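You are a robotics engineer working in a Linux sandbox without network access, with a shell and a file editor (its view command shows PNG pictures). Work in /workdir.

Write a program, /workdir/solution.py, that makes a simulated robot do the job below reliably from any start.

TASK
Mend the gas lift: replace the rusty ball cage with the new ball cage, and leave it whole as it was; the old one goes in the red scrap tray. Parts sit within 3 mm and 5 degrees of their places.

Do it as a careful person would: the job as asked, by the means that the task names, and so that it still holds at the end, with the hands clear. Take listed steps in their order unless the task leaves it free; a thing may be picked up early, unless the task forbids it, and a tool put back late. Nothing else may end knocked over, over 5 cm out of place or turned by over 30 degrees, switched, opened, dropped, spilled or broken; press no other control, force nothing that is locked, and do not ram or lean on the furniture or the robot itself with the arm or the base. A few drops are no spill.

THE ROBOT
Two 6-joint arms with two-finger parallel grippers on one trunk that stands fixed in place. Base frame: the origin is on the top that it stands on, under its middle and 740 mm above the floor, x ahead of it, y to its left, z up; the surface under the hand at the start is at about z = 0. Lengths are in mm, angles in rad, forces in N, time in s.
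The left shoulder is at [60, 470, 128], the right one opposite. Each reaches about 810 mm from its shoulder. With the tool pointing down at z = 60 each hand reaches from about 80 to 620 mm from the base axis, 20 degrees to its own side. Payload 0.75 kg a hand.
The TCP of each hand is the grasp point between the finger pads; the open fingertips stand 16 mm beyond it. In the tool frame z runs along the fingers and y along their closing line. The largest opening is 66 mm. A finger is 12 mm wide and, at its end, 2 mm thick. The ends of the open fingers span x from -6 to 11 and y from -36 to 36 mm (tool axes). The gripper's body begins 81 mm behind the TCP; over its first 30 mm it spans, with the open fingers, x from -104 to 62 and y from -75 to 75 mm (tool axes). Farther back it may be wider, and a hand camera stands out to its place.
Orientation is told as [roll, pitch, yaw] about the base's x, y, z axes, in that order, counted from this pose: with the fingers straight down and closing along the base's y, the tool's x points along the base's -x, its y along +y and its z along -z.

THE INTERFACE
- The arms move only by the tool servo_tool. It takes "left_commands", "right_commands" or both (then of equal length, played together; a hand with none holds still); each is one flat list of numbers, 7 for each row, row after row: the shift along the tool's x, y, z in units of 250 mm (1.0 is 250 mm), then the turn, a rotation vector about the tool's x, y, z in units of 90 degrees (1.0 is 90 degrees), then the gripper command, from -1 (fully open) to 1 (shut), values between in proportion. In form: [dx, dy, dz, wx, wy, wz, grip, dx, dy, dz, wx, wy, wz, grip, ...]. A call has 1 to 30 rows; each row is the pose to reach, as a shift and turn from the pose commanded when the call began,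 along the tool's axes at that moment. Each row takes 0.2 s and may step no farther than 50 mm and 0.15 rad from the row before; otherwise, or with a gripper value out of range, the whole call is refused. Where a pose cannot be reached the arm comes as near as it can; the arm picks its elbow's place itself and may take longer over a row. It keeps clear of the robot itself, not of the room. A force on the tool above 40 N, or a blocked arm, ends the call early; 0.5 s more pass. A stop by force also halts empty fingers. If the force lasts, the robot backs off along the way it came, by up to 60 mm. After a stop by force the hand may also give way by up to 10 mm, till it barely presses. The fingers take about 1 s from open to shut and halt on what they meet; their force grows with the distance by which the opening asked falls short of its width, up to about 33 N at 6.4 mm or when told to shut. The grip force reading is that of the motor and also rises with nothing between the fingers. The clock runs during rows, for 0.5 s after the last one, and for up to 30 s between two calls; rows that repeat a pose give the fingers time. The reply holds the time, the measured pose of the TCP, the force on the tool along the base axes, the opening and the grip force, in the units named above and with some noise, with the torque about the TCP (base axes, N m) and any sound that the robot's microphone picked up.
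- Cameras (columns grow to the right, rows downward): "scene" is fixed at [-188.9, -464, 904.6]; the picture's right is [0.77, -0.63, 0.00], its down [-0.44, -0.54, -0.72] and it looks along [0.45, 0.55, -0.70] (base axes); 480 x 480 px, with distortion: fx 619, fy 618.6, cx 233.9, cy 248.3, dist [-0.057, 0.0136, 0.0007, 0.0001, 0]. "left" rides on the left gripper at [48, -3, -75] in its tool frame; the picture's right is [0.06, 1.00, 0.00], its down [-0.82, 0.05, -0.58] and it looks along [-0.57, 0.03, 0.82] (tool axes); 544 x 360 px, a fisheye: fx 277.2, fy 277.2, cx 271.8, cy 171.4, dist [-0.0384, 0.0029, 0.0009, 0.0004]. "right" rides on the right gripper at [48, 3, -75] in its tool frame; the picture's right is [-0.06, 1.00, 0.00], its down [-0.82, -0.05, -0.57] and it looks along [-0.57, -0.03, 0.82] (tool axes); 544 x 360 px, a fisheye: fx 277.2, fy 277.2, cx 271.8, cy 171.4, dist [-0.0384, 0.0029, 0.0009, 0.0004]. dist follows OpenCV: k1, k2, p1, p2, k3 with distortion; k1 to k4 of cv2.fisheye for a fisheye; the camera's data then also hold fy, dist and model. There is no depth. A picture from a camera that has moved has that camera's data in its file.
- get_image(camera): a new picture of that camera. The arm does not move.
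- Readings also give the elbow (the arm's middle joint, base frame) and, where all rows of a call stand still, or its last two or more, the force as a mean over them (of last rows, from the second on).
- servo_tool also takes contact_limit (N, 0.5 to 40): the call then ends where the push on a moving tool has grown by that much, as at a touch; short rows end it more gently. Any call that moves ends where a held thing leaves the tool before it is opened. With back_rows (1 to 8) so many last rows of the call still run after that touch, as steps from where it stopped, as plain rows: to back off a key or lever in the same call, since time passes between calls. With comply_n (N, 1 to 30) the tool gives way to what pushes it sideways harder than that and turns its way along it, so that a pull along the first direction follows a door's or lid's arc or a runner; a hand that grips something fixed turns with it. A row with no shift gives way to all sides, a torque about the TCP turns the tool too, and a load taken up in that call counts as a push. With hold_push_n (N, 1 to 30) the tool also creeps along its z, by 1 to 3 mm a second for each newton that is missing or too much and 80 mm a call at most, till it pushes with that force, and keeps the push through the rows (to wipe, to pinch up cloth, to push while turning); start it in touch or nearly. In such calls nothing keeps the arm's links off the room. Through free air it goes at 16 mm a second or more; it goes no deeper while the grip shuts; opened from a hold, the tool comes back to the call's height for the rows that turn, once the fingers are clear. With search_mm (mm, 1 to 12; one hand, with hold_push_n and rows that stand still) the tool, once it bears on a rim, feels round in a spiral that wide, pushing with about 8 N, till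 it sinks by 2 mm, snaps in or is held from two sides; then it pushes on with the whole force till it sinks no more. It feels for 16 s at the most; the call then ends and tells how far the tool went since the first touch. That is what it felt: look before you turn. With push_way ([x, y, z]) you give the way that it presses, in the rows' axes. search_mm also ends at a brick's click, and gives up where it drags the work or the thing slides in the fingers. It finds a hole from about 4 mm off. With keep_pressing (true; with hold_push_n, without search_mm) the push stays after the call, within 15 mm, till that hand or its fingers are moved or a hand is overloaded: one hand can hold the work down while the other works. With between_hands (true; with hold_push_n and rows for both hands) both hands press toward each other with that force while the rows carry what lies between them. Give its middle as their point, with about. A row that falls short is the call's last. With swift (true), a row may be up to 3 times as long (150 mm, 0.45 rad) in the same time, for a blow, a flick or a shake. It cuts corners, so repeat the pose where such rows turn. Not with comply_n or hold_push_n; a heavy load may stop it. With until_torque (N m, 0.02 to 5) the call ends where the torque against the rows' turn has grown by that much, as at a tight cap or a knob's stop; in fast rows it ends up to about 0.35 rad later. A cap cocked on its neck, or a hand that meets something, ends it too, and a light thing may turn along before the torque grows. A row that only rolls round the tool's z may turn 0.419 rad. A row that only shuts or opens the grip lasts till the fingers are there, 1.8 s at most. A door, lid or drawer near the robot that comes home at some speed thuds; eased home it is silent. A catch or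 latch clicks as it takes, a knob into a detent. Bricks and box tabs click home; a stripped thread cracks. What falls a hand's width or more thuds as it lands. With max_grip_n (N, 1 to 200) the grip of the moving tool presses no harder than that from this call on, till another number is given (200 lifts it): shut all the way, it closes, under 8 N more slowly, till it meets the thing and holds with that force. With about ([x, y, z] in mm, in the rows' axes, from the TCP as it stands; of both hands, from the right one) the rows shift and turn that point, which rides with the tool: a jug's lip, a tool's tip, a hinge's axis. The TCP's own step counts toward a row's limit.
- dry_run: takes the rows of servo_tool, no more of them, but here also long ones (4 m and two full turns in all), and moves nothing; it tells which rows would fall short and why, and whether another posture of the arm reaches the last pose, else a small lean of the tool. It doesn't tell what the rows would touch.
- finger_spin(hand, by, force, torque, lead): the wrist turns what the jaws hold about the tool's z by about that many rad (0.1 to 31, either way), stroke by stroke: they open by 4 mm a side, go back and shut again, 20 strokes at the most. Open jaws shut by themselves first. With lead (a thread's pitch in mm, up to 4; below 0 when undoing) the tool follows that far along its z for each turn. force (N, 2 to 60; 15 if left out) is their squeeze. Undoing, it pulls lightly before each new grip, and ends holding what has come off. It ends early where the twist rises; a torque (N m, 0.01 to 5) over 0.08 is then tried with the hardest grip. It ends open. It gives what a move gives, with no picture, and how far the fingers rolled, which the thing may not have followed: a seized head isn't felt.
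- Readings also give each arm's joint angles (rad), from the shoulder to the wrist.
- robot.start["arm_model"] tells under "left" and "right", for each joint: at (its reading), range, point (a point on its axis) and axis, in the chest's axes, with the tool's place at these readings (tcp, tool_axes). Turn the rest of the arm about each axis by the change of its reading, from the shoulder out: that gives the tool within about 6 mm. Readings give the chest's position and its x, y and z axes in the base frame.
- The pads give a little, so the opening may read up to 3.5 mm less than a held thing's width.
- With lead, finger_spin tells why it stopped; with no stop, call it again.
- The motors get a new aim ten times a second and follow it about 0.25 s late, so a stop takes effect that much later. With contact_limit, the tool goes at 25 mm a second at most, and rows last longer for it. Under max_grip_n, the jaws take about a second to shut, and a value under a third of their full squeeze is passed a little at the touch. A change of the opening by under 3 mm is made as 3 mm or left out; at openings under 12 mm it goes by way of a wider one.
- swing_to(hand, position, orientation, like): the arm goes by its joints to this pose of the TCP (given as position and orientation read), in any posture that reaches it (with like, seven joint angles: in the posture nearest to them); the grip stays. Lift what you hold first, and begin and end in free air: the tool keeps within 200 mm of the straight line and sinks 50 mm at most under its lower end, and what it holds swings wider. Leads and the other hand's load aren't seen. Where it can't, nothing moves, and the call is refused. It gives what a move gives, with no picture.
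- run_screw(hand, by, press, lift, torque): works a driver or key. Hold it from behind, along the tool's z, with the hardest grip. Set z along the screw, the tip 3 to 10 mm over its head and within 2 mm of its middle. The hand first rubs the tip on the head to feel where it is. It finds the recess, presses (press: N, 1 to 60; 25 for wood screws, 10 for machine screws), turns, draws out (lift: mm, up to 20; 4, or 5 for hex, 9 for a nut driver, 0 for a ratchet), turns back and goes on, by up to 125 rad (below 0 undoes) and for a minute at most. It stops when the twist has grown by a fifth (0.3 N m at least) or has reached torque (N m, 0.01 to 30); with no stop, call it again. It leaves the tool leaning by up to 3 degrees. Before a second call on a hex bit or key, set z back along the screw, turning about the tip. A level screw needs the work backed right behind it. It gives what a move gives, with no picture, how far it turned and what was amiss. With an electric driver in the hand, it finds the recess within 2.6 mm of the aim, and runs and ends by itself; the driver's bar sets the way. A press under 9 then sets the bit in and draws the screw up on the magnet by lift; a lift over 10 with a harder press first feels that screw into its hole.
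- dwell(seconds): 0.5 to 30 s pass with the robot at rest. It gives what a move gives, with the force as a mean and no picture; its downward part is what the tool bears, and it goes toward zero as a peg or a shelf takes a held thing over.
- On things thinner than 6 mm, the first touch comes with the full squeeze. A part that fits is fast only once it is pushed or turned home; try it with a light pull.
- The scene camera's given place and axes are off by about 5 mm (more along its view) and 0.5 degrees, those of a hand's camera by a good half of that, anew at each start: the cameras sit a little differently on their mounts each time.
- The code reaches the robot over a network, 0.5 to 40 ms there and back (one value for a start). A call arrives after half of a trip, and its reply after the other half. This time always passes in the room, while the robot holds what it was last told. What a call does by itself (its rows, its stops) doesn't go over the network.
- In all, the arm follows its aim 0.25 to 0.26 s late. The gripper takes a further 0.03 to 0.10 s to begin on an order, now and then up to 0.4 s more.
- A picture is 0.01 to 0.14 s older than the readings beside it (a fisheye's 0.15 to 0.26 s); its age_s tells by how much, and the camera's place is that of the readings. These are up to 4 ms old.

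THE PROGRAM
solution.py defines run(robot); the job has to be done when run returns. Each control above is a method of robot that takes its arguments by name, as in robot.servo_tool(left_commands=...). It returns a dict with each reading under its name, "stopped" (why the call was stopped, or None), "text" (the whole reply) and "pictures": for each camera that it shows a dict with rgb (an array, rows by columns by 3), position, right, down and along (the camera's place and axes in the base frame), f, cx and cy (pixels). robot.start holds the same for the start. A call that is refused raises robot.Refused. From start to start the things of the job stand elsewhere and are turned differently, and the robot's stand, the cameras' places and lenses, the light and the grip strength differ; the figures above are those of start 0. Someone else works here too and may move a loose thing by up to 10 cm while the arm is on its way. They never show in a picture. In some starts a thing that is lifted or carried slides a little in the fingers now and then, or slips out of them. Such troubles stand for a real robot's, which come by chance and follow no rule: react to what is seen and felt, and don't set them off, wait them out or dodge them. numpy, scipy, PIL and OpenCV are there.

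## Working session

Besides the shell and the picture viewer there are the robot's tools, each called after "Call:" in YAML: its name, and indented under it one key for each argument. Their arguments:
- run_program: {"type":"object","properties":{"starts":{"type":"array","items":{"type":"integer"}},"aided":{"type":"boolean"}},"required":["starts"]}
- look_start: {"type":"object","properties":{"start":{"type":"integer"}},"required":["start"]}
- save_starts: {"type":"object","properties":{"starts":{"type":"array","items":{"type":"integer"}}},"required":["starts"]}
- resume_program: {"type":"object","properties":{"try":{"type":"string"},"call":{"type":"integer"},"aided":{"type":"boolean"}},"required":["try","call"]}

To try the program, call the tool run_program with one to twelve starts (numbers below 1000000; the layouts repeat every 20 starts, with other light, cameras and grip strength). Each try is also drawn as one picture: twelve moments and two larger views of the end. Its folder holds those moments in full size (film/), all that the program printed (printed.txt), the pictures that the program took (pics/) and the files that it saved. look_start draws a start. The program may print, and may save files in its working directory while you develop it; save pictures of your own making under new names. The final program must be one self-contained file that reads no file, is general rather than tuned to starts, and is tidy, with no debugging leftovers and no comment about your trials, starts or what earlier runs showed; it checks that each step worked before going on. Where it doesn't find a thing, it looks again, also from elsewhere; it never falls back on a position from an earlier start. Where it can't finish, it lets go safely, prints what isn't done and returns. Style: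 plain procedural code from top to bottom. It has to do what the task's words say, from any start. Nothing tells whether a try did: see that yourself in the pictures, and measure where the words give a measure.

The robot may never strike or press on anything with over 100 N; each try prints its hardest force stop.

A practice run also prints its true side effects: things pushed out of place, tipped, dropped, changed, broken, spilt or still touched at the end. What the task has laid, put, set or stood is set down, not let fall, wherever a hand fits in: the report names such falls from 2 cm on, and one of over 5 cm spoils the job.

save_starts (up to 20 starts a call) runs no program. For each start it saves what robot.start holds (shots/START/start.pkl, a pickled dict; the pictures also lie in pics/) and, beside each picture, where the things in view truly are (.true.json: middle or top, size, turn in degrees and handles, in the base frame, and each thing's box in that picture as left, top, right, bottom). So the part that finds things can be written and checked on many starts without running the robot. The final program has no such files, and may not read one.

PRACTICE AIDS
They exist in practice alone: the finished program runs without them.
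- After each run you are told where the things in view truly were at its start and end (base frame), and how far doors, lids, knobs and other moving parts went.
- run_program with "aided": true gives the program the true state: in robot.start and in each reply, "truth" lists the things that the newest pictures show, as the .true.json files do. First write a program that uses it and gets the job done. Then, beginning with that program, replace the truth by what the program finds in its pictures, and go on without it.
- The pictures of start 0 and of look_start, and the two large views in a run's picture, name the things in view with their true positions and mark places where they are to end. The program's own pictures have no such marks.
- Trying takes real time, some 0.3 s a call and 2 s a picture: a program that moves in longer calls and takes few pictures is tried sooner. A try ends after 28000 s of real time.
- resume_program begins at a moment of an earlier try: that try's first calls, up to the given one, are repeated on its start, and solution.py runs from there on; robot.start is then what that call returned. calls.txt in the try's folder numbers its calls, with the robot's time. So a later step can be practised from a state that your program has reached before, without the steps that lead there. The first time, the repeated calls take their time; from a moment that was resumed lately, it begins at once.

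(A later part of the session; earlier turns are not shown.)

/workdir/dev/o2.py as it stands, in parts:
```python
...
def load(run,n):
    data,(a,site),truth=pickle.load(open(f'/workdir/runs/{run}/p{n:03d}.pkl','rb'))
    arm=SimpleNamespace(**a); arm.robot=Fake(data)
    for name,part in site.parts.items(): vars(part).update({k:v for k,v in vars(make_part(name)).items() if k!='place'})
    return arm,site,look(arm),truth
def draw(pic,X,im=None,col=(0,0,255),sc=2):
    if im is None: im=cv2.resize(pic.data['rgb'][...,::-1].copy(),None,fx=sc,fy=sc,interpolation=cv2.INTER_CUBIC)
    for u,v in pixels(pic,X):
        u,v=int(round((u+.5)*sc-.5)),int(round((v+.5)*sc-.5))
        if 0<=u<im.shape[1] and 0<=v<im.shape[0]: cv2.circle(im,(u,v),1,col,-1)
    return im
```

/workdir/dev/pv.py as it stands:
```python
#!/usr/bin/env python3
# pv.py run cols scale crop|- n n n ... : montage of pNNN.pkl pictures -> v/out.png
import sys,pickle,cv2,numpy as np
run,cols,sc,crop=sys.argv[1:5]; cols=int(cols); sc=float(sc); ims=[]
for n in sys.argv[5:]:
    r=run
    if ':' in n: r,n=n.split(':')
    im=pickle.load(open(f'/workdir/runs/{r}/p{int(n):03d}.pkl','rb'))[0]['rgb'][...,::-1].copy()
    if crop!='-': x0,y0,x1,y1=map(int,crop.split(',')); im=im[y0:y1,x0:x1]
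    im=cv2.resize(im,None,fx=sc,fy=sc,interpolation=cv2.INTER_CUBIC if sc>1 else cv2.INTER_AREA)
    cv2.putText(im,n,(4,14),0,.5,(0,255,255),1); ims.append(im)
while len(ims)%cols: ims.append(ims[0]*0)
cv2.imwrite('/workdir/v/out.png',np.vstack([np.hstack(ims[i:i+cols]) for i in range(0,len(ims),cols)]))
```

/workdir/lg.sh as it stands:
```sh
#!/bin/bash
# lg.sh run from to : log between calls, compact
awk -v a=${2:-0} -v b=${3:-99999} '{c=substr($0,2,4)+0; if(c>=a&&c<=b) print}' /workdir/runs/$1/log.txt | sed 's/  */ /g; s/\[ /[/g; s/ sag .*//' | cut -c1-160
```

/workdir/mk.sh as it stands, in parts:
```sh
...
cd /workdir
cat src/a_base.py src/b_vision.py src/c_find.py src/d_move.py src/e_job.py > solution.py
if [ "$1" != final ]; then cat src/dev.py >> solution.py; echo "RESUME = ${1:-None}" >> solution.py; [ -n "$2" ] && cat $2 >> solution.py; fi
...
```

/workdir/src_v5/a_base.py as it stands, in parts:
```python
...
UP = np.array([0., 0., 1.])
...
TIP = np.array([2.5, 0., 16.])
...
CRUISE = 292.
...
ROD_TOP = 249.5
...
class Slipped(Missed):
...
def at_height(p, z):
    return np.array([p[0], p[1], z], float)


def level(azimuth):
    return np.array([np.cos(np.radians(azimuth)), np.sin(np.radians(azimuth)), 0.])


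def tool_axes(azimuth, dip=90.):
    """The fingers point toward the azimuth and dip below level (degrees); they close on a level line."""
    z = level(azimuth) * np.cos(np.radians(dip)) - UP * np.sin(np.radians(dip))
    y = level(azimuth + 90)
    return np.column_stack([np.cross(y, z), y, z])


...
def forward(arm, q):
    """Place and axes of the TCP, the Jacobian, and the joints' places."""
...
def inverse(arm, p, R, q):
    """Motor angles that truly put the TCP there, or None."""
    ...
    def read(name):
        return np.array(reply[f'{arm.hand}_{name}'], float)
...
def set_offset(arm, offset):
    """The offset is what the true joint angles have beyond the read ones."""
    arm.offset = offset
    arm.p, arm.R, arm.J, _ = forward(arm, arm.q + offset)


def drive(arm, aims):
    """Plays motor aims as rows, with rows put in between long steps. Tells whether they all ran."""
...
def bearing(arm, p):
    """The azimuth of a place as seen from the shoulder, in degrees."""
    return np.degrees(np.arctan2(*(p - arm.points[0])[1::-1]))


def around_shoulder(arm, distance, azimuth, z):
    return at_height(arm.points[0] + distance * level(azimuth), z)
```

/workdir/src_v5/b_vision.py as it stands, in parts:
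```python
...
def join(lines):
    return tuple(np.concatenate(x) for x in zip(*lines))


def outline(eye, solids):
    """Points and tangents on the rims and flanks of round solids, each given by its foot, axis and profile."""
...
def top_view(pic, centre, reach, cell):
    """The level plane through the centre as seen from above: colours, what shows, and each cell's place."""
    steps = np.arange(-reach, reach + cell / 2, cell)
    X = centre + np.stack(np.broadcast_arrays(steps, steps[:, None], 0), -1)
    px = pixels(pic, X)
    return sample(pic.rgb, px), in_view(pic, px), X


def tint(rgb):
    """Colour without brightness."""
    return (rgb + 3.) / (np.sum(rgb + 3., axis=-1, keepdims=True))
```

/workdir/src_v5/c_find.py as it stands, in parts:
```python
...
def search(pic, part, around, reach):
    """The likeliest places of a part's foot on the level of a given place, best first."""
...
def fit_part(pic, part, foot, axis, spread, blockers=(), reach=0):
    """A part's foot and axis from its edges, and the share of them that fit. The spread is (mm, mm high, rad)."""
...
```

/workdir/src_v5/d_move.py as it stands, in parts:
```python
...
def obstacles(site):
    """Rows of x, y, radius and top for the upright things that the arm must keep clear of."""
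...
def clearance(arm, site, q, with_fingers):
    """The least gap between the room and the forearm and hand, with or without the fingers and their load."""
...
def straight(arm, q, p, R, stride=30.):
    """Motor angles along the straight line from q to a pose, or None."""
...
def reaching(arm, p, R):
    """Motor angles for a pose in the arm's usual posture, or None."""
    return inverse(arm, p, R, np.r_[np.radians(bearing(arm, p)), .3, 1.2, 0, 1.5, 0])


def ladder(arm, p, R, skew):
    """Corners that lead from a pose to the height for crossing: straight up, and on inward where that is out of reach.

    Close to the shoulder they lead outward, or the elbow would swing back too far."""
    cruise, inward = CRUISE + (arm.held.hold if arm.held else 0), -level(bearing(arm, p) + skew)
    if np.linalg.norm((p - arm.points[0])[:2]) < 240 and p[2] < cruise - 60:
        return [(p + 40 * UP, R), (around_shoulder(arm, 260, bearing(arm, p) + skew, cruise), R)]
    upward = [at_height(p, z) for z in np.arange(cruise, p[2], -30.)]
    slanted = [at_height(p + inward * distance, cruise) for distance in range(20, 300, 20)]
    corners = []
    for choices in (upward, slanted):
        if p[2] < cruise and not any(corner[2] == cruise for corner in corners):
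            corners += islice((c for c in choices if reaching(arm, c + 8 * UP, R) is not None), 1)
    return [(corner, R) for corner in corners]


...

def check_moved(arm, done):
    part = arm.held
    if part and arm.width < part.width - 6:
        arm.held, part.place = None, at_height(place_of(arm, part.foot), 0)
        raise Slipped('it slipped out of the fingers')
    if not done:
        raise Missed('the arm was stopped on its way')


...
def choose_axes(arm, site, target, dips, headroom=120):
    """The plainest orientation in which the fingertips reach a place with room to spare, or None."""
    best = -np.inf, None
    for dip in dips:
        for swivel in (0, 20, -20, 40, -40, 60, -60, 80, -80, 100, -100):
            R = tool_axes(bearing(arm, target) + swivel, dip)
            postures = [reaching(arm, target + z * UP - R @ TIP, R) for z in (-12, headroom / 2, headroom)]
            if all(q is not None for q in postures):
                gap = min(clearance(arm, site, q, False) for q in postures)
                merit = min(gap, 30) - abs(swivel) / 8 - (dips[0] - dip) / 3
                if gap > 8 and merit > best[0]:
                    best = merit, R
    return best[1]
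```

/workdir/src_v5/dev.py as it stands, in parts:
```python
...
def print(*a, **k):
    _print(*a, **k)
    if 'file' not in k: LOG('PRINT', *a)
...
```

```bash
cd /workdir && cat dev/o2.py; python3 dev/pv.py 033_start17 2 1 - 40 42 033_start50:$(grep "look p" runs/033_start50/log.txt | awk '{c=substr($0,2,4)+0; if(c==285) print}' | grep -o "p[0-9][0-9][0-9]" | tr -d p) 033_start50:$(grep "look p" runs/033_start50/log.txt | awk '{c=substr($0,2,4)+0; if(c==283) print}' | grep -o "p[0-9][0-9][0-9]" | tr -d p)
```

```text
import sys,pickle,numpy as np,cv2
src=''.join(open(f'/workdir/src/{n}.py').read() for n in ('a_base','b_vision','c_find','d_move','e_job'))
exec(src)
np.set_printoptions(precision=2,suppress=True,linewidth=200)
class Fake:
    def __init__(s,data): s.data=data
    def get_image(s,camera): return {'pictures':{camera:s.data}}
def load(run,n):
    data,(a,site),truth=pickle.load(open(f'/workdir/runs/{run}/p{n:03d}.pkl','rb'))
    arm=SimpleNamespace(**a); arm.robot=Fake(data)
    for name,part in site.parts.items(): vars(part).update({k:v for k,v in vars(make_part(name)).items() if k!='place'})
    return arm,site,look(arm),truth
def draw(pic,X,im=None,col=(0,0,255),sc=2):
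    if im is None: im=cv2.resize(pic.data['rgb'][...,::-1].copy(),None,fx=sc,fy=sc,interpolation=cv2.INTER_CUBIC)
    for u,v in pixels(pic,X):
        u,v=int(round((u+.5)*sc-.5)),int(round((v+.5)*sc-.5))
        if 0<=u<im.shape[1] and 0<=v<im.shape[0]: cv2.circle(im,(u,v),1,col,-1)
    return im
```

View /workdir/v/out.png

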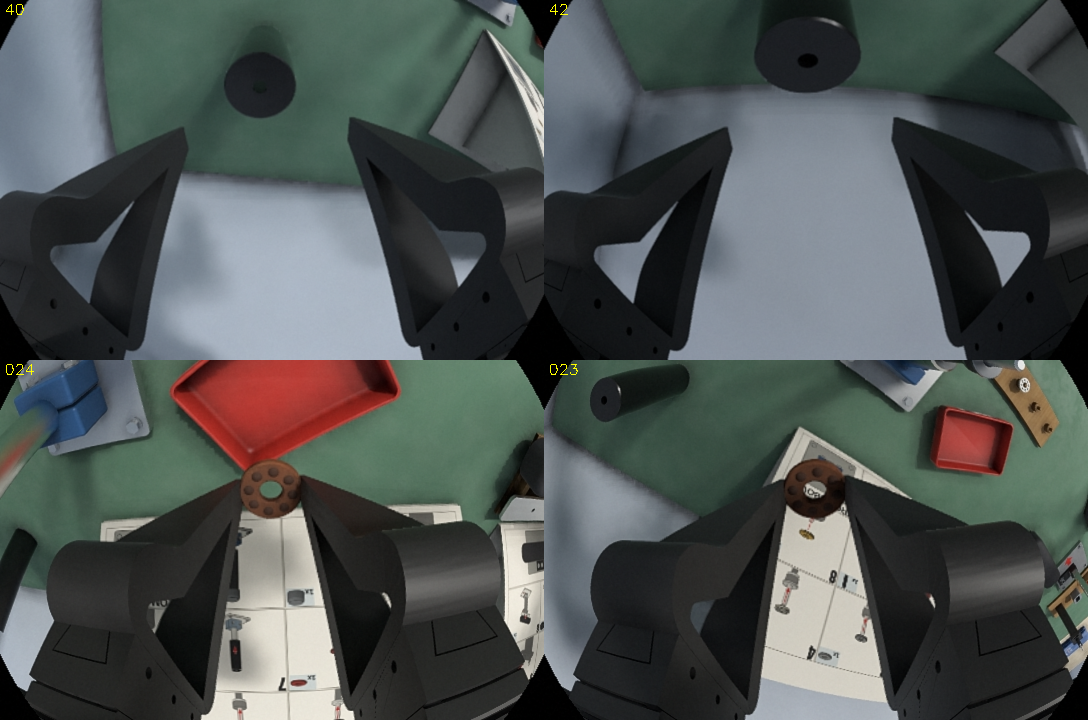

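```bash
cd /workdir && cat > /tmp/t1.py <<'EOF'
exec(open('/workdir/dev/o2.py').read())
import glob,re
# tray tint stats
for run in sorted(glob.glob('/workdir/runs/03[23]_start*')):
    L=open(run+'/log.txt').read().split('\n'); out=[]
    for i,l in enumerate(L):
        if 'share_of' in l and re.search(r'4\.0\]',l) or ' tray [' in l and int(l.split()[-1])>30:
            j=i
            while 'look p' not in L[j]: j-=1
            n=int(re.search(r'look p(\d+)',L[j]).group(1))
            arm,site,pic,truth=load(run.split('/')[-1],n)
            spot=np.array([float(x) for x in re.search(r'\[([^\]]*)\]',l[14:]).group(1).split()])
            rgb,valid,X=top_view(pic,spot,22,1.4); ins=valid&(np.linalg.norm(X-spot,axis=2)<22)
            if ins.sum()>50:
                t=tint(rgb[ins]); out.append(f"{np.percentile(t[:,0],5):.2f}/{np.median(t[:,0]):.2f} {np.median(t[:,1]):.2f} {np.median(t[:,2]):.2f}")
    print(run[-11:],' | '.join(out[-3:]), np.round(site.table,2))
EOF
python3 /tmp/t1.py
```

```text
032_start10 0.54/0.55 0.23 0.22 | 0.58/0.60 0.21 0.19 [0.29 0.38 0.33]
032_start11 0.56/0.57 0.22 0.21 | 0.58/0.60 0.21 0.19 [0.29 0.38 0.33]
032_start12 0.55/0.56 0.23 0.21 | 0.58/0.59 0.21 0.19 [0.28 0.38 0.33]
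032_start13 0.57/0.58 0.22 0.20 | 0.57/0.59 0.22 0.19 [0.29 0.39 0.32]
032_start14 0.56/0.57 0.22 0.21 | 0.56/0.58 0.21 0.21 [0.27 0.38 0.35]
032_start15  [0.31 0.38 0.32]
/032_start3 0.56/0.58 0.21 0.21 | 0.55/0.56 0.23 0.22 | 0.55/0.58 0.21 0.20 [0.28 0.38 0.34]
/032_start4 0.56/0.58 0.22 0.20 | 0.54/0.59 0.21 0.20 [0.28 0.38 0.34]
/032_start6 0.56/0.57 0.23 0.20 | 0.55/0.57 0.22 0.20 [0.28 0.39 0.33]
/032_start7 0.56/0.58 0.22 0.21 | 0.55/0.58 0.21 0.20 [0.28 0.38 0.34]
/032_start8 0.58/0.59 0.22 0.19 | 0.58/0.60 0.22 0.19 [0.3  0.38 0.31]
/032_start9 0.52/0.53 0.24 0.23 | 0.59/0.60 0.21 0.19 | 0.58/0.59 0.21 0.19 [0.29 0.38 0.33]
033_start12 0.55/0.56 0.23 0.21 | 0.58/0.59 0.21 0.19 | 0.46/0.58 0.22 0.20 [0.28 0.38 0.33]
033_start16 0.60/0.61 0.21 0.19 | 0.58/0.59 0.21 0.19 | 0.46/0.58 0.22 0.20 [0.29 0.38 0.33]
033_start17 0.56/0.57 0.22 0.21 | 0.55/0.59 0.21 0.20 | 0.46/0.57 0.22 0.21 [0.28 0.38 0.34]
033_start18 0.56/0.57 0.23 0.21 | 0.59/0.61 0.21 0.18 | 0.47/0.60 0.21 0.19 [0.29 0.38 0.33]
033_start19 0.54/0.56 0.23 0.22 | 0.59/0.60 0.21 0.19 | 0.46/0.59 0.21 0.20 [0.28 0.38 0.34]
033_start33 0.56/0.57 0.22 0.21 | 0.54/0.58 0.22 0.21 | 0.45/0.57 0.22 0.21 [0.28 0.38 0.34]
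033_start35 0.57/0.61 0.21 0.19 | 0.60/0.61 0.20 0.19 | 0.45/0.59 0.22 0.20 [0.28 0.38 0.34]
033_start48 0.54/0.55 0.24 0.21 | 0.55/0.59 0.22 0.19 | 0.46/0.58 0.22 0.19 [0.29 0.39 0.32]
033_start50 0.54/0.56 0.23 0.21 | 0.59/0.61 0.21 0.19 | 0.47/0.60 0.21 0.19 [0.29 0.38 0.33]
033_start55 0.55/0.56 0.22 0.22 | 0.45/0.58 0.22 0.20 [0.28 0.38 0.34]
033_start71 0.56/0.58 0.22 0.20 | 0.59/0.61 0.20 0.18 | 0.46/0.60 0.21 0.19 [0.29 0.38 0.33]
033_start93 0.58/0.59 0.21 0.20 | 0.57/0.60 0.21 0.19 | 0.46/0.59 0.22 0.20 [0.29 0.38 0.33]
```

```bash
cd /workdir && cat > /tmp/t2.py <<'EOF'
exec(open('/workdir/dev/o2.py').read())
ims=[]
for n in (40,42,51):
    arm,site,pic,truth=load('033_start17',n); part=site.parts['column']
    print(n,[t['centre'] for t in truth if 'outer' in t['name']], search(pic,part,np.array([476,-398,0.]),45))
    for g in search(pic,part,np.array([476,-398,0.]),45)[:1]:
        for sp in ((6,1.5,.02),(6,4,.04),(10,8,.06)):
            f,a,s=fit_part(pic,part,g,UP,sp); print('   ',sp,f,np.degrees(a[:2]),round(s,2), f+105*a)
        f,a,s=fit_part(pic,part,g,UP,(6,1.5,.02))
        im=draw(pic,outline(pic.eye,[(f,a,part.profile)])[0],sc=3); ims.append(im[0:420,560:1060])
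cv2.imwrite('/workdir/v/out.png',np.hstack(ims))
EOF
python3 /tmp/t2.py; grep -E "column" runs/033_start17/log.txt | sed 's/  */ /g' | head -12 | cut -c1-150
```

```text
40 [[473.0, -380.0, 80.0]] [array([ 473.86, -398.36,    0.  ]), array([ 568.5 , -435.86,    0.  ]), array([ 520.29, -400.14,    0.  ]), array([ 570.29, -339.43,    0.  ])]
    (6, 1.5, 0.02) [ 474.88 -399.56   -4.51] [0.15 0.56] 0.43 [ 475.15 -398.54  100.49]
    (6, 4, 0.04) [ 476.57 -397.89   -8.34] [-0.1  -0.05] 0.59 [ 476.39 -397.97   96.66]
    (10, 8, 0.06) [ 476.72 -397.78   -8.86] [-0.09 -0.09] 0.59 [ 476.56 -397.94   96.14]
42 [[473.0, -380.0, 80.0]] [array([ 468.5 , -398.36,    0.  ]), array([ 464.93, -462.64,    0.  ]), array([ 507.79, -450.14,    0.  ]), array([ 509.57, -344.79,    0.  ])]
    (6, 1.5, 0.02) [ 468.84 -403.22   -4.17] [1.42 1.92] 0.45 [ 471.45 -399.69  100.74]
    (6, 4, 0.04) [ 477.57 -398.77   -8.11] [-0.65  0.68] 0.7 [ 476.38 -397.53   96.87]
    (10, 8, 0.06) [ 477.96 -398.67   -8.24] [-0.76  0.65] 0.7 [ 476.57 -397.47   96.75]
51 [[473.0, -380.0, 80.0]] [array([ 468.5 , -398.36,    0.  ]), array([ 514.93, -344.79,    0.  ]), array([ 472.07, -462.64,    0.  ]), array([ 473.86, -303.71,    0.  ])]
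    (6, 1.5, 0.02) [ 469.23 -402.47   -3.68] [1.04 1.48] 0.36 [ 471.13 -399.76  101.27]
    (6, 4, 0.04) [ 475.41 -398.52   -7.71] [-0.23  0.46] 0.68 [ 474.98 -397.68   97.28]
    (10, 8, 0.06) [ 475.79 -398.43   -7.91] [-0.33  0.43] 0.69 [ 475.18 -397.63   97.09]
[ 110 120.8] ===== column park real 168
[ 123 137.1] FELT column 0.1 at 233.1 tip [ 298.1 -100.2 233.9] ()
[ 127 143.9] fit_part column 0.73 [ 298.5 -101.1 72.8] d [-0.1 -0.8 -0.3] tilt [-0.4 0.6]
[ 135 150.7] GRASPED column w 49.4 tip-foot [ -1.5 0.0 104.4]
[ 138 160.1] fit_part column 0.70 [ 478.9 -395.5 110.2] d [ 3.8 0.4 -0.1] tilt [-0.4 -0.4]
[ 138 160.1] load column [ 53.9 -0.0 102.5] [-28.4 -0.0]
[ 557 594.0] ===== column put_on real 684
[ 560 599.5] fit_part column 0.43 [ 475.1 -399.1 -4.6] d [ 1.1 -1.1 -4.6] tilt [0.1 0.4]
[ 560 599.5] identify column None None
[ 562 601.8] fit_part column 0.65 [ 476.1 -398.1 -1.8] d [ 2.0 -2.1 -1.8] tilt [-0.3 0.6]
[ 562 601.8] identify column [ 476.1 -398.1 0.0] [0.0 0.0 1.0]
[ 564 604.6] fit_part column 0.49 [ 466.9 -393.4 -2.9] d [-1.6 3.3 -2.9] tilt [ 1.8 -1.1]
```

View /workdir/v/out.png

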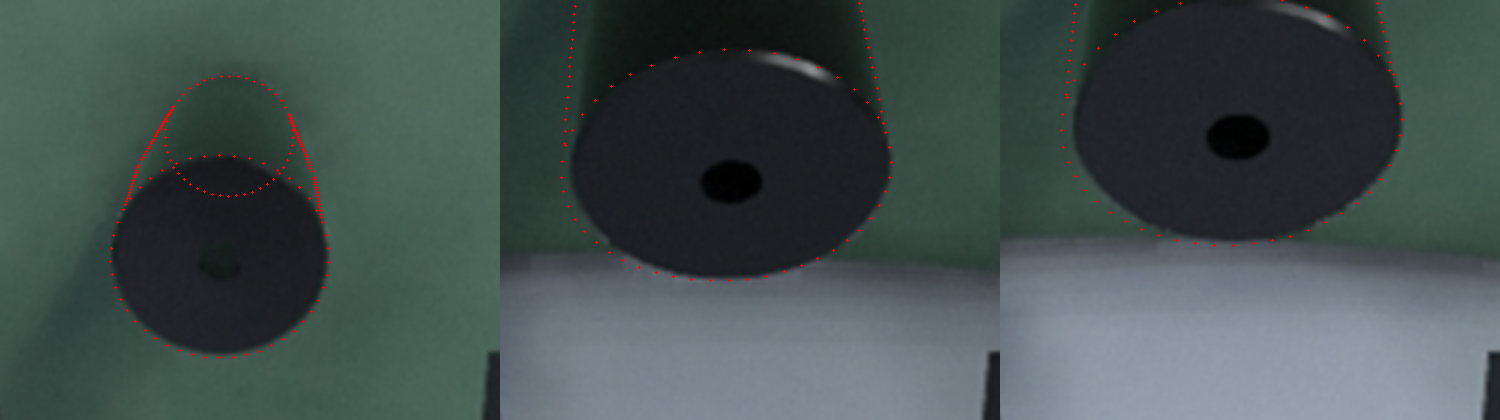

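```bash
cd /workdir && cat > /tmp/t3.py <<'EOF'
exec(open('/workdir/dev/o2.py').read())
import glob,re
from multiprocessing import Pool
def vec(s): return np.array([float(x) for x in s.split()])
def one(run):
    L=open(run+'/log.txt').read().split('\n'); out=[]
    for i,l in enumerate(L):
        if 'GRASPED' in l:
            name=re.search(r'GRASPED (.*) w',l).group(1)
            j=i
            while j>0 and 'identify' not in L[j] and '=====' not in L[j] and 'FELT' not in L[j]: j-=1
            if 'identify' not in L[j]: continue
            foot=vec(re.search(r'identify [a-z ]+\[([^\]]*)\]',L[j]).group(1))
            while 'look p' not in L[j]: j-=1
            n=int(re.search(r'look p(\d+)',L[j]).group(1))
            arm,site,pic,truth=load(run.split('/')[-1],n); part=site.parts[name]
            f1,a1,s1=fit_part(pic,part,foot,UP,(6,1.5,.02)); f,a,s=fit_part(pic,part,foot,UP,(6,5,.02))
            tipz=vec(re.search(r'tip \[([^\]]*)\]',L[i-1]).group(1))[2]
            k=i
            while k<len(L)-1 and '] load' not in L[k]: k+=1
            ld=vec(re.search(r'\[([^\]]*)\]',L[k][14:]).group(1)) if '] load' in L[k] else np.zeros(3)
            if name=='column': out.append(f"col {f[2]:.1f}"); continue
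            out.append(f"{name[:3]} {f[2]-foot[2]:.1f}/{tipz-(ld[2]-16)-foot[2]:.1f}"+(f"/t{tipz:.1f}" if part.ring else '')+(f"({s1:.2f}>{s:.2f})" if min(s,s1)<.62 else ''))
    return run[-11:]+' '+' | '.join(out)
print('\n'.join(Pool(8).map(one,sorted(glob.glob('/workdir/runs/03[23]_start*')))))
EOF
python3 /tmp/t3.py
```

```text
032_start10 col -0.8 | fib -0.1/0.6/t0.7 | new 3.4/0.1/t20.2 | rac -5.0/0.4/t1.1(0.60>0.60) | fib 0.8/1.1/t1.4 | col -1.9 | bra -0.1/-0.2/t0.3 | cli -0.0/0.0/t0.4 | cap -1.9/-1.2
032_start11 new 3.0/0.4/t19.3 | rac 1.0/-0.4/t0.3 | fib -0.5/-0.1/t0.6 | col -1.4 | bra 0.4/0.7/t1.1 | cli 0.2/0.6/t1.3 | cap 0.1/-0.5
032_start12 col -0.7 | fib -0.9/-0.2/t0.1 | new 3.4/-0.3/t19.2 | rac -2.4/0.5/t1.4(0.55>0.63) | fib 0.6/0.5/t1.1 | col -1.7 | bra -0.7/0.1/t0.4
032_start13 col -1.6 | fib 0.0/0.3/t0.6 | new 2.1/0.2/t19.4 | rac -3.0/0.9/t1.4(0.48>0.56) | fib 1.1/0.8/t1.5 | col 0.1 | bra -0.1/0.3/t0.7 | cli 0.0/0.0/t0.5 | cap -1.7/-1.4
032_start14 new 1.6/0.2/t19.4 | rac 1.7/-0.0/t0.6 | fib 1.1/0.7/t1.4 | col 0.1 | bra 1.4/0.6/t1.3 | cli 0.9/1.2/t1.6 | cap -0.6/0.2
032_start15 rus 0.4/0.3/t0.7 | new 0.9/0.5/t19.1 | rac 0.6/-0.6/t-0.2(0.60>0.61) | fib -1.1/-0.7/t-0.1 | col -2.6 | bra -0.2/-0.5/t0.1 | cli 0.3/-0.5/t0.1 | cap -1.5/-1.9
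/032_start3 col -2.4 | fib 0.2/-0.2/t0.2 | new 0.9/0.0/t19.7 | rac -3.1/0.8/t1.3(0.59>0.56) | fib 1.4/1.7/t1.9 | col -0.8 | bra -0.1/0.3/t0.7 | cli 0.8/0.4/t1.1 | cap -1.2/-0.9
/032_start4 new 4.8/0.2/t20.4 | rac 0.1/-0.5/t-0.1 | fib -1.3/-0.6/t0.1 | col -1.6 | bra -1.1/-0.6/t-0.0 | cli -1.0/-0.7/t-0.4 | cap -3.3/-2.1
/032_start6 col -4.4 | fib -2.3/-2.1/t-1.4 | new 3.4/1.6/t19.7 | rac 1.8/0.5/t0.9 | fib -0.3/-0.4/t0.4 | col -3.3 | bra -0.7/-0.7/t-0.3 | cli -1.1/-1.0/t-0.8 | cap -2.7/-0.3
/032_start7 new 3.2/-0.2/t19.8 | rac 0.0/-0.7/t0.1 | fib -0.4/-0.1/t0.3 | col -3.1 | bra 0.3/-0.1/t0.3 | cli -0.1/-0.3/t0.0 | cap -2.6/-1.7
/032_start8 col 0.8 | fib -0.8/-0.8/t-0.3 | new 0.1/-0.9/t19.6 | rac 3.5/1.7/t2.2 | fib 1.3/1.5/t2.1 | col 2.1 | bra 2.5/1.5/t1.8 | cli 3.1/1.3/t1.6 | cap 1.2/0.7
/032_start9 new 4.1/0.1/t19.6 | rac -0.3/-0.4/t0.1 | fib -0.4/-0.3/t0.3 | col -2.4 | bra -0.4/-0.3/t0.5 | cli 0.6/-2.8/t0.8 | cap -1.4/-1.9
033_start12 col -0.8 | fib -1.1/-0.3/t0.0 | new 2.5/-0.3/t19.5 | rac -2.4/-0.0/t0.8(0.60>0.63) | fib 1.2/0.3/t1.3 | col -2.9 | bra -0.6/0.0/t0.4 | cli -0.8/-0.6/t-0.0 | cap -2.3/-1.9
033_start16 new 2.4/-0.4/t19.0 | rac 1.0/-0.4/t0.3 | fib 0.7/-0.3/t0.3 | col -1.5 | bra -0.0/0.1/t0.4 | cli 0.8/0.1/t0.4 | cap -1.2/-1.8
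033_start17 new 4.5/-2.4/t16.3 | new -2.0/-2.2/t-2.1(0.60>0.63) | rac -0.4/-1.1/t-0.6 | fib -2.1/-1.8/t-1.1
033_start18 col -1.2 | fib 1.7/2.3/t2.5 | new 0.9/-1.9/t16.5 | rac 0.3/-0.8/t-0.2 | fib -0.4/0.1/t0.5 | col 0.0 | bra 1.3/0.5/t0.9 | cli 1.5/0.5/t1.2 | cap -0.5/0.2
033_start19 col 0.1 | fib 2.2/2.3/t2.9 | new 2.1/-1.6/t17.5 | rac 1.0/-0.5/t0.4(0.58>0.58) | fib -0.8/-0.4/t0.3
033_start33 new 2.5/-1.6/t18.0 | rac -2.1/0.3/t1.1(0.61>0.60) | fib 2.0/0.6/t1.5 | col -2.3 | bra 0.7/0.4/t0.5 | cli 0.2/-0.1/t0.4 | cap -1.5/-1.4
033_start35 col -1.4 | fib -0.3/0.3/t0.6 | new 2.4/0.3/t19.1 | rac 1.0/-0.1/t0.3 | fib -0.5/-0.4/t0.2 | col -0.9 | bra 0.6/0.2/t0.3 | cli 1.0/0.3/t0.6 | cap -1.1/-0.6
033_start48 new 0.8/-2.2/t17.2 | rac 1.6/0.4/t1.1(0.64>0.61) | fib 0.7/1.0/t1.8 | col 0.1 | bra 1.7/1.2/t1.5 | cli 1.3/1.0/t1.7 | cap 0.2/-0.1
033_start50 new 3.6/0.4/t17.9 | rac -3.0/0.6/t1.1(0.64>0.56) | fib 0.2/0.2/t1.0 | col -2.3 | bra 0.6/-0.1/t0.2 | cli -0.7/-0.2/t0.3 | cap -1.5/-1.3
033_start55 new 1.9/1.2/t15.1 | rac 0.3/-0.7/t-0.2 | fib -0.8/-0.6/t-0.1 | col -2.0 | bra 0.6/-0.3/t-0.0 | cli 0.4/-0.2/t0.5 | cap -1.3/-1.3
033_start71 col -0.7 | fib -0.3/1.6/t2.2 | new 3.3/0.7/t18.8 | rac 1.3/0.0/t0.5 | fib -0.1/-0.1/t0.6 | col -0.7 | bra 0.2/0.1/t0.8 | cli 0.3/0.6/t1.2 | cap 0.0/-0.4
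033_start93 new 2.5/0.3/t19.7 | rac 1.9/-0.1/t0.2 | fib 0.8/1.3/t1.5 | col -2.0 | bra 0.5/0.2/t0.5 | cli 0.2/0.0/t0.5 | cap -1.7/-1.5
```

```bash
cd /workdir && cat > /tmp/t4.py <<'EOF'
exec(open('/workdir/dev/o2.py').read())
import re
run='033_start19'
L=open(f'/workdir/runs/{run}/log.txt').read().split('\n')
n=[int(re.search(r'look p(\d+)',l).group(1)) for l in L if 'look p' in l and int(l[1:5])==461][0]
arm,site,pic,truth=load(run,n)
rows=[eval(l) for l in open(f'/workdir/runs/{run}/drive.txt')]
r=[r for r in rows if r[0]==472][0]
arm.q=np.array(r[3]); set_offset(arm,arm.offset); part=site.parts['fibre washer']; part.place=None; arm.held=part; part.foot=np.array([2.5,0,16.3]); part.axis=np.array([0,0,-1.])
print(arm.p,arm.q,arm.limits.T, obstacles(site))
R=tool_axes(bearing(arm,site.centre)); p=at_height(site.centre,ROD_TOP+22)-R@part.foot
print('now',clearance(arm,site,arm.q,False),clearance(arm,site,arm.q,True))
for skew in [0,20,-20,40,-40]:
    corners=ladder(arm,arm.p,arm.R,skew)+ladder(arm,p,R,skew)[::-1]; path=[arm.q]; s=f'{skew}:'
    for c in corners+[(p,R)]:
        side=np.linalg.norm((c[0]-forward(arm,path[-1]+arm.offset)[0])[:2])>6
        leg=straight(arm,path[-1],*c)
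        if leg is None: s+=f' {c[0].round()} NONE'; break
        path+=leg; s+=f' {c[0].round()} {min(clearance(arm,site,q,side) for q in leg):.0f}'
    print(s)
EOF
python3 /tmp/t4.py; ./lg.sh 033_start17 262 360 | grep -E "GRASPED|load|descended|PRINT|look|=====" | cut -c1-140
```

```text
[ 147.95 -263.15   52.34] [ 1.19 -0.29  2.51 -0.11  0.88  0.01] [[-3.05 -1.82  0.03 -3.05 -1.83 -3.05]
 [ 3.05  1.22  3.11  3.05  2.2   3.05]] [[   0.      0.     55.     45.  ]
 [   0.      0.     30.   2000.  ]
 [ 288.11  -76.64   48.     62.  ]
 [ 288.11  -76.64   14.    249.5 ]
 [ 288.11  -76.64   11.6   222.  ]
 [ 288.11  -76.64   12.8   226.  ]
 [ 312.07 -469.71   27.     35.  ]
 [ 298.47 -392.92   10.4     9.6 ]
 [ 272.52 -336.85   13.8     3.8 ]
 [ 433.29 -271.48   25.    159.5 ]
 [ 300.83   55.84   11.6     9.3 ]]
now 34.30680675962668 34.30680675962668
0: [ 148. -263.   92.] 9 [ 162. -231.  294.] -4 [289. -74. 294.] 25 [289. -74. 288.] 113
20: [ 148. -263.   92.] 9 [  74. -210.  294.] -11 [289. -74. 294.] 25 [289. -74. 288.] 113
-20: [ 148. -263.   92.] 9 [ 237. -280.  294.] -2 [289. -74. 294.] 25 [289. -74. 288.] 113
40: [ 148. -263.   92.] 9 [ -16. -221.  294.] -23 [289. -74. 294.] 24 [289. -74. 288.] 113
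-40: [ 148. -263.   92.] 9 [ 292. -352.  294.] -5 [289. -74. 294.] 25 [289. -74. 288.] 113
[263 297.4] look p021 tip [290.2 -100.9 277.5] w 37.3 
[265 302.3] look p022 tip [176.3 67.3 49.1] w 37.3 
[276 311.6] descended False miss [0.6 2.3 0.2]
[277 312.9] GRASPED new cage w 21.9 tip-foot [0.2 1.3 -2.7]
[280 319.3] look p023 tip [298.2 -97.3 269.8] w 21.9 [('new b', [285.0, -86.0, 279.0], 1)]
[280 319.3] load new cage [0.6 -0.7 15.7] [4.6 2.4]
[294 329.7] descended True miss [0.0 -0.3 35.0]
[305 338.7] descended True miss [0.2 -0.1 34.5]
[316 347.4] descended True miss [0.8 0.1 34.7]
[326 355.6] descended True miss [-0.2 -0.0 34.2]
[335 362.9] descended True miss [0.5 -0.1 34.4]
[345 370.9] descended True miss [-0.4 -0.5 34.3]
[349 381.4] look p024 tip [369.2 -390.9 109.8] w 21.9 [('new b', [369.0, -374.0, 124.0], 2)]
[349 381.4] load new cage [0.8 -0.8 15.9] [4.8 2.4]
[359 390.0] descended True miss [0.0 -0.7 9.3]
```

```bash
cd /workdir && python3 - <<'EOF'
p='src/d_move.py'; s=open(p).read()
old=s[s.index("def ladder("):s.index("def check_moved")]
new='''def ladder(arm, p, R, skew, outward):
    """Corners that lead from a pose to the height for crossing: straight up, and on inward where that is out of reach.

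    Close to the shoulder they lead outward, or the elbow would swing back too far."""
    cruise, inward = CRUISE + (arm.held.hold if arm.held else 0), -level(bearing(arm, p) + skew)
    if np.linalg.norm((p - arm.points[0])[:2]) < outward - 20 and p[2] < cruise - 60:
        return [(around_shoulder(arm, outward, bearing(arm, p) + skew, cruise), R)]
    upward = [at_height(p, z) for z in np.arange(cruise, p[2], -30.)]
    slanted = [at_height(p + inward * distance, cruise) for distance in range(20, 300, 20)]
    corners = []
    for choices in (upward, slanted):
        if p[2] < cruise and not any(corner[2] == cruise for corner in corners):
            corners += islice((c for c in choices if reaching(arm, c + 8 * UP, R) is not None), 1)
    return [(corner, R) for corner in corners]


def route(arm, site, p, R):
    """Motor angles along a clear way to a pose, or None: direct if it is short, else up, across and down."""
    best = min(5, clearance(arm, site, arm.q, False) - 1), None
    ways = [None] * int(np.linalg.norm((p - arm.p)[:2]) < 160)
    for way in ways + [(skew, outward) for outward in (260, 330, 400) for skew in (0, 20, -20, 40, -40)]:
        corners = ladder(arm, arm.p, arm.R, *way) + ladder(arm, p, R, *way)[::-1] if way else []
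        path, gap = [arm.q], np.inf
        for corner in corners + [(p, R)]:
            sideways = np.linalg.norm((corner[0] - forward(arm, path[-1] + arm.offset)[0])[:2]) > 6
            leg = straight(arm, path[-1], *corner)
            if leg is None:
                break
            path, gap = path + leg, min(gap, *(clearance(arm, site, q, sideways) for q in leg))
        else:
            if gap > 15:
                return path[1:]
            if gap > best[0]:
                best = gap, path[1:]
    return best[1]


'''
s=s.replace(old,new); open(p,'w').write(s)
EOF
cat > /tmp/t5.py <<'EOF'
exec(open('/workdir/dev/o2.py').read())
from multiprocessing import Pool
import sys
def job(c):
    arm,site,pic,truth=load('033_start19',36)
    site.centre=np.array([*c,0.]); set_offset(arm,np.zeros(6))
    P=site.parts; P['fibre washer'].place=None; P['race'].place=None; P['new cage'].place=None; P['rusty cage'].place=None
    P['column'].place=around_shoulder(arm,420,10,0)
    part=P['fibre washer']; part.foot=np.array([2.5,0,16.3]); part.axis=np.array([0,0,-1.])
    Rl=tool_axes(bearing(arm,site.centre)); pl=at_height(site.centre,ROD_TOP+22)-Rl@part.foot
    ql=reaching(arm,pl,Rl); out=[f'lift {c}']
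    for x in range(400,39,-40):
        s=f'{x:4d} '
        for y in range(-80,-561,-40):
            foot=np.array([x,y,0.])
            if np.linalg.norm(foot-site.centre)<65 or any(q.place is not None and np.linalg.norm(q.place-foot)<q.radius+14 for q in P.values() if q is not part): s+='  o'; continue
            arm.held=None; part.place=foot; arm.q=ql; set_offset(arm,arm.offset)
            R=choose_axes(arm,site,foot+1.6*UP,[90],70)
            if R is None: s+='  A'; continue
            path=route(arm,site,foot+33.5*UP-R@TIP,R)
            if not path: s+='  T'; continue
            arm.held=part; part.place=None; arm.q=inverse(arm,foot+36*UP-R@TIP,R,path[-1]); set_offset(arm,arm.offset)
            s+='  .' if route(arm,site,pl,Rl) else '  B'
        out.append(s)
    return out
res=Pool(5).map(job,[(287,-157),(358,-157),(287,-87),(252,-122),(217,-87)])
for rows in zip(*res): print(' | '.join(r.ljust(44) for r in rows[:3]))
for rows in zip(*res): print(' | '.join(r.ljust(44) for r in rows[3:]))
EOF
time python3 /tmp/t5.py
```

```text
lift (287, -157)                             | lift (358, -157)                             | lift (287, -87)                             
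 400   A  A  .  .  .  .  .  A  A  A  A  .  . |  400   A  o  o  o  .  .  .  A  A  A  A  .  . |  400   .  .  .  .  .  .  .  A  A  A  A  A  A
 360   A  A  A  A  .  .  .  .  .  .  .  .  . |  360   A  o  o  o  A  .  .  .  .  .  .  .  . |  360   A  A  .  .  .  .  .  .  .  .  .  A  A
 320   A  o  o  o  .  .  .  .  o  o  o  .  . |  320   .  o  o  o  A  .  .  .  o  o  o  .  . |  320   o  o  A  .  .  .  .  .  o  o  o  A  A
 280   A  o  o  o  A  .  o  o  o  T  o  T  . |  280   .  .  A  A  .  .  o  o  o  T  o  T  . |  280   o  o  A  .  .  .  o  o  o  T  o  A  A
 240   .  o  o  o  A  .  .  .  .  .  .  .  . |  240   .  .  .  .  .  .  .  .  .  .  .  .  . |  240   o  o  A  .  .  .  .  .  .  .  .  A  A
 200   .  .  A  A  .  .  .  .  .  .  .  .  A |  200   .  .  .  .  .  .  .  .  .  .  .  .  A |  200   .  A  .  .  .  .  .  .  .  .  .  A  A
 160   .  .  .  .  .  .  .  .  .  .  .  .  A |  160   .  .  .  .  .  .  .  .  .  .  .  .  A |  160   .  .  .  .  .  .  A  A  A  .  .  A  A
 120   .  .  .  .  .  .  .  A  A  .  .  .  A |  120   .  .  .  .  .  .  .  A  A  .  .  .  A |  120   .  .  .  .  .  .  A  A  A  A  .  A  A
  80   A  .  .  .  .  .  .  A  A  A  A  T  A |   80   A  .  .  .  .  .  .  A  A  A  A  T  A |   80   A  .  .  .  .  A  A  A  A  A  A  A  A
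  40   A  .  .  .  .  .  .  A  A  A  A  T  A |   40   A  .  .  .  .  .  .  A  A  A  A  T  A |   40   A  .  .  .  .  A  A  A  A  A  A  A  A
lift (252, -122)                             | lift (217, -87)                             
 400   A  A  .  .  .  .  .  A  A  A  A  A  A |  400   A  A  .  .  .  .  .  A  A  A  A  A  A
 360   .  .  .  .  .  .  .  .  .  .  .  .  A |  360   A  .  .  .  .  .  .  .  .  .  .  A  A
 320   A  A  A  .  .  .  .  .  o  o  o  .  A |  320   .  .  .  .  .  .  .  .  o  o  o  A  A
 280   o  o  o  A  .  .  o  o  o  T  o  .  A |  280   o  A  .  .  .  .  o  o  o  T  o  A  A
 240   o  o  o  A  .  .  .  .  .  .  .  .  A |  240   o  o  A  .  .  .  .  .  .  .  .  A  A
 200   A  o  o  A  .  .  .  .  .  .  .  .  A |  200   o  o  A  .  .  .  .  .  .  .  .  A  A
 160   .  .  .  .  .  .  .  .  .  .  .  .  A |  160   o  A  A  .  .  .  A  A  A  .  .  A  A
 120   .  .  .  .  .  .  A  A  A  .  .  .  A |  120   A  .  .  .  .  .  A  A  A  A  .  A  A
  80   A  .  .  .  .  .  A  A  A  A  A  A  A |   80   A  .  .  .  .  A  A  A  A  A  A  A  A
  40   A  .  .  .  .  .  A  A  A  A  A  A  A |   40   A  .  .  .  .  A  A  A  A  A  A  A  A
real	0m36.041s
user	1m7.123s
sys	0m0.155s
```

```bash
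cd /workdir && cat > /tmp/t6.py <<'EOF'
import glob,pickle,numpy as np
from types import SimpleNamespace
for run in sorted(glob.glob('/workdir/runs/0[23][238]_start*')):
    last={}; out=[]
    for f in sorted(glob.glob(run+'/p[0-9]*.pkl')):
        data,(a,site),truth=pickle.load(open(f,'rb'))
        if not truth: continue
        held=a['held'].name.split()[0] if a['held'] else None
        for t in truth:
            c=np.array(t.get('centre',t.get('top',[0,0,999])),float); n=t['name']
            if held and held in n and 'arm' not in n and not(held=='column' and 'cap' in n): last.pop(n,None); continue
            if c[2]>100: last.pop(n,None); continue
            if n in last and np.linalg.norm(c-last[n])>12: out.append(f"{n} {last[n]}->{c} @{f[-7:-4]}")
            last[n]=c
    print(run[-11:],out)
EOF
python3 /tmp/t6.py | cut -c1-260
```

```text
/022_start0 []
/023_start1 []
/023_start2 []
/023_start5 []
/023_start9 []
/028_start0 ['bearing race [ 173. -249.    2.]->[ 147. -188.    2.] @033']
/028_start1 ['column end cap [ 310. -468.   18.]->[ 305. -402.   18.] @056']
/028_start2 []
/028_start5 []
032_start10 []
032_start11 []
032_start12 []
032_start13 []
032_start14 ['bearing race [ 177. -248.    2.]->[ 152. -179.    2.] @027']
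032_start15 []
/032_start3 []
/032_start4 []
/032_start6 []
/032_start7 []
/032_start8 ['bearing race [ 179. -255.    2.]->[ 123. -264.    2.] @031']
/032_start9 []
033_start12 []
033_start16 []
033_start17 []
033_start18 ['bearing race [ 195. -254.    2.]->[ 138. -228.    2.] @032']
033_start19 ['fibre washer [ 224. -290.    2.]->[ 145. -270.    2.] @037']
033_start33 []
033_start35 []
033_start48 []
033_start50 []
033_start55 []
033_start71 []
033_start93 ['bearing race [ 174. -252.    2.]->[ 145. -181.    2.] @026']
```

```bash
cd /workdir && python3 - <<'EOF'
p='src/d_move.py'; s=open(p).read()
s=s.replace("merit = min(gap, 30) - abs(swivel) / 8 - (dips[0] - dip) / 3","merit = min(gap, 30) - abs(swivel) / 8 - abs(dip - dips[0]) * 3")
open(p,'w').write(s)
s=open('/tmp/t5.py').read()
s=s.replace("[90],70","[90,105,75],70").replace("s+='  .' if route(arm,site,pl,Rl) else '  B'","s+='  '+('.' if R[2,2]<-.99 else 's') if route(arm,site,pl,Rl) else '  B'")
open('/tmp/t5.py','w').write(s)
EOF
time python3 /tmp/t5.py; cat dev/geo.py | head -40
```

```text
lift (287, -157)                             | lift (358, -157)                             | lift (287, -87)                             
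 400   s  s  .  .  .  .  .  s  A  A  s  .  . |  400   s  o  o  o  .  .  .  s  A  A  s  .  . |  400   .  .  .  .  .  .  .  s  A  A  A  A  A
 360   A  A  s  s  .  .  .  .  .  .  .  .  . |  360   s  o  o  o  s  .  .  .  .  .  .  .  . |  360   A  s  .  .  .  .  .  .  .  .  .  s  A
 320   A  o  o  o  .  .  .  .  o  o  o  .  . |  320   .  o  o  o  s  .  .  .  o  o  o  .  . |  320   o  o  s  .  .  .  .  .  o  o  o  s  A
 280   s  o  o  o  s  .  o  o  o  T  o  T  . |  280   .  .  s  A  .  .  o  o  o  T  o  T  . |  280   o  o  A  .  .  .  o  o  o  T  o  s  A
 240   .  o  o  o  A  .  .  .  .  .  .  .  . |  240   .  .  .  .  .  .  .  .  .  .  .  .  . |  240   o  o  A  .  .  .  .  .  .  .  .  s  A
 200   .  .  s  s  .  .  .  .  .  .  .  .  s |  200   .  .  .  .  .  .  .  .  .  .  .  .  s |  200   .  s  .  .  .  .  .  .  .  .  .  s  A
 160   .  .  .  .  .  .  .  .  .  .  .  .  s |  160   .  .  .  .  .  .  .  .  .  .  .  .  s |  160   .  .  .  .  .  .  s  s  s  .  .  s  A
 120   .  .  .  .  .  .  .  s  s  .  .  .  s |  120   .  .  .  .  .  .  .  s  s  .  .  .  s |  120   .  .  .  .  .  .  s  A  s  s  .  A  A
  80   s  .  .  .  .  .  .  s  s  s  s  T  A |   80   s  .  .  .  .  .  .  s  s  s  s  T  A |   80   s  .  .  .  .  s  s  A  A  s  s  A  A
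  40   A  .  .  .  .  .  .  s  s  s  T  T  T |   40   A  .  .  .  .  .  .  s  s  s  T  T  T |   40   A  .  .  .  .  s  s  A  A  A  A  A  A
lift (252, -122)                             | lift (217, -87)                             
 400   A  A  .  .  .  .  .  s  A  A  s  A  A |  400   A  A  .  .  .  .  .  s  A  A  A  A  A
 360   .  .  .  .  .  .  .  .  .  .  .  .  s |  360   s  .  .  .  .  .  .  .  .  .  .  s  A
 320   A  A  s  .  .  .  .  .  o  o  o  .  s |  320   .  .  .  .  .  .  .  .  o  o  o  s  A
 280   o  o  o  s  .  .  o  o  o  T  o  .  A |  280   o  s  .  .  .  .  o  o  o  T  o  s  A
 240   o  o  o  A  .  .  .  .  .  .  .  .  A |  240   o  o  s  .  .  .  .  .  .  .  .  s  A
 200   s  o  o  A  .  .  .  .  .  .  .  .  A |  200   o  o  A  .  .  .  .  .  .  .  .  s  A
 160   .  .  .  .  .  .  .  .  .  .  .  .  A |  160   o  s  A  .  .  .  s  s  s  .  .  s  A
 120   .  .  .  .  .  .  s  s  s  .  .  .  A |  120   A  .  .  .  .  .  s  A  s  s  .  A  A
  80   A  .  .  .  .  .  s  s  A  s  s  T  A |   80   A  .  .  .  .  s  s  A  A  s  s  A  A
  40   A  .  .  .  .  .  s  s  A  s  T  T  A |   40   A  .  .  .  .  s  s  A  A  A  A  A  A
exec(open('/workdir/dev/o2.py').read())
import json,glob,copy
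np.set_printoptions(precision=0,suppress=True,linewidth=200)
arm0,site0,pic0,_=load('023_start2',19)
held0=arm0.held; mask0=pic0.mask
def things(n):
    out={}
    for f in glob.glob(f'/workdir/shots/{n}/pics/*.true.json'):
        t=json.load(open(f))
        for x in (t if isinstance(t,list) else t['things']): out[x['name']]=x
    return out
def go(arm,site,point,target,R):
    if R is None: return None
    path=route(arm,site,target-R@point,R)
    if not path: return None
    gap=min(clearance(arm,site,q,False) for q in path)
    arm.q=path[-1]; set_offset(arm,arm.offset); return round(gap)
def jump(arm,point,target,R):
    path=straight(arm,arm.q,target-R@point,R)
    if path is None: return 'UNREACH'
    arm.q=path[-1]; set_offset(arm,arm.offset); return ''
def hold(arm,part,R,foot):
    part.foot,part.axis=R.T@(foot-(foot+part.hold*UP-R@part.point)),R.T@UP; arm.held=part; part.place=None
def desc(arm,R,p): 
    if R is None: return 'NOAXES'
    v=(round((np.degrees(np.arctan2(R[1,1],R[0,1]))-90-bearing(arm,p)+180)%360-180),round(np.degrees(np.arcsin(-R[2,2]))))
    return '' if v in((0,90),(0,60)) else str(v).replace(' ','')
for n in map(int,sys.argv[1:]):
    T=things(n); arm=copy.copy(arm0); arm.held=None; set_offset(arm,np.zeros(6))
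    parts={k:make_part(k) for k in PARTS}
    lift=at_height(T['column end cap']['centre'],0); tray=T.get('red scrap tray'); 
    site=SimpleNamespace(parts=parts,stack=[parts[k] for k in ['rusty cage']+COVERING[::-1]],centre=lift,offset=np.zeros(6),touch=None,table=None)
    Rl=tool_axes(bearing(arm,lift)); arm.q=reaching(arm,at_height(lift,280),Rl); set_offset(arm,arm.offset)
    out=[]
    def set_down(arm,site,spot,R,colour):
        part=arm.held; g=go(arm,site,part.foot,spot+110*UP,R)
        if g is None: return False
        out.append(f'{part.name[:4]}@{np.linalg.norm((spot-arm.points[0])[:2]):.0f}/{bearing(arm,spot):.0f}{desc(arm,R,spot)}g{g}'+jump(arm,part.foot,spot,R)); part.place=spot; arm.held=None; jump(arm,TIP,place_of(arm,TIP)+(part.height-part.hold+25)*UP,R); return True
    def off(name):
        part=parts[name]; 
real	1m16.142s
user	2m25.015s
sys	0m0.185s
```

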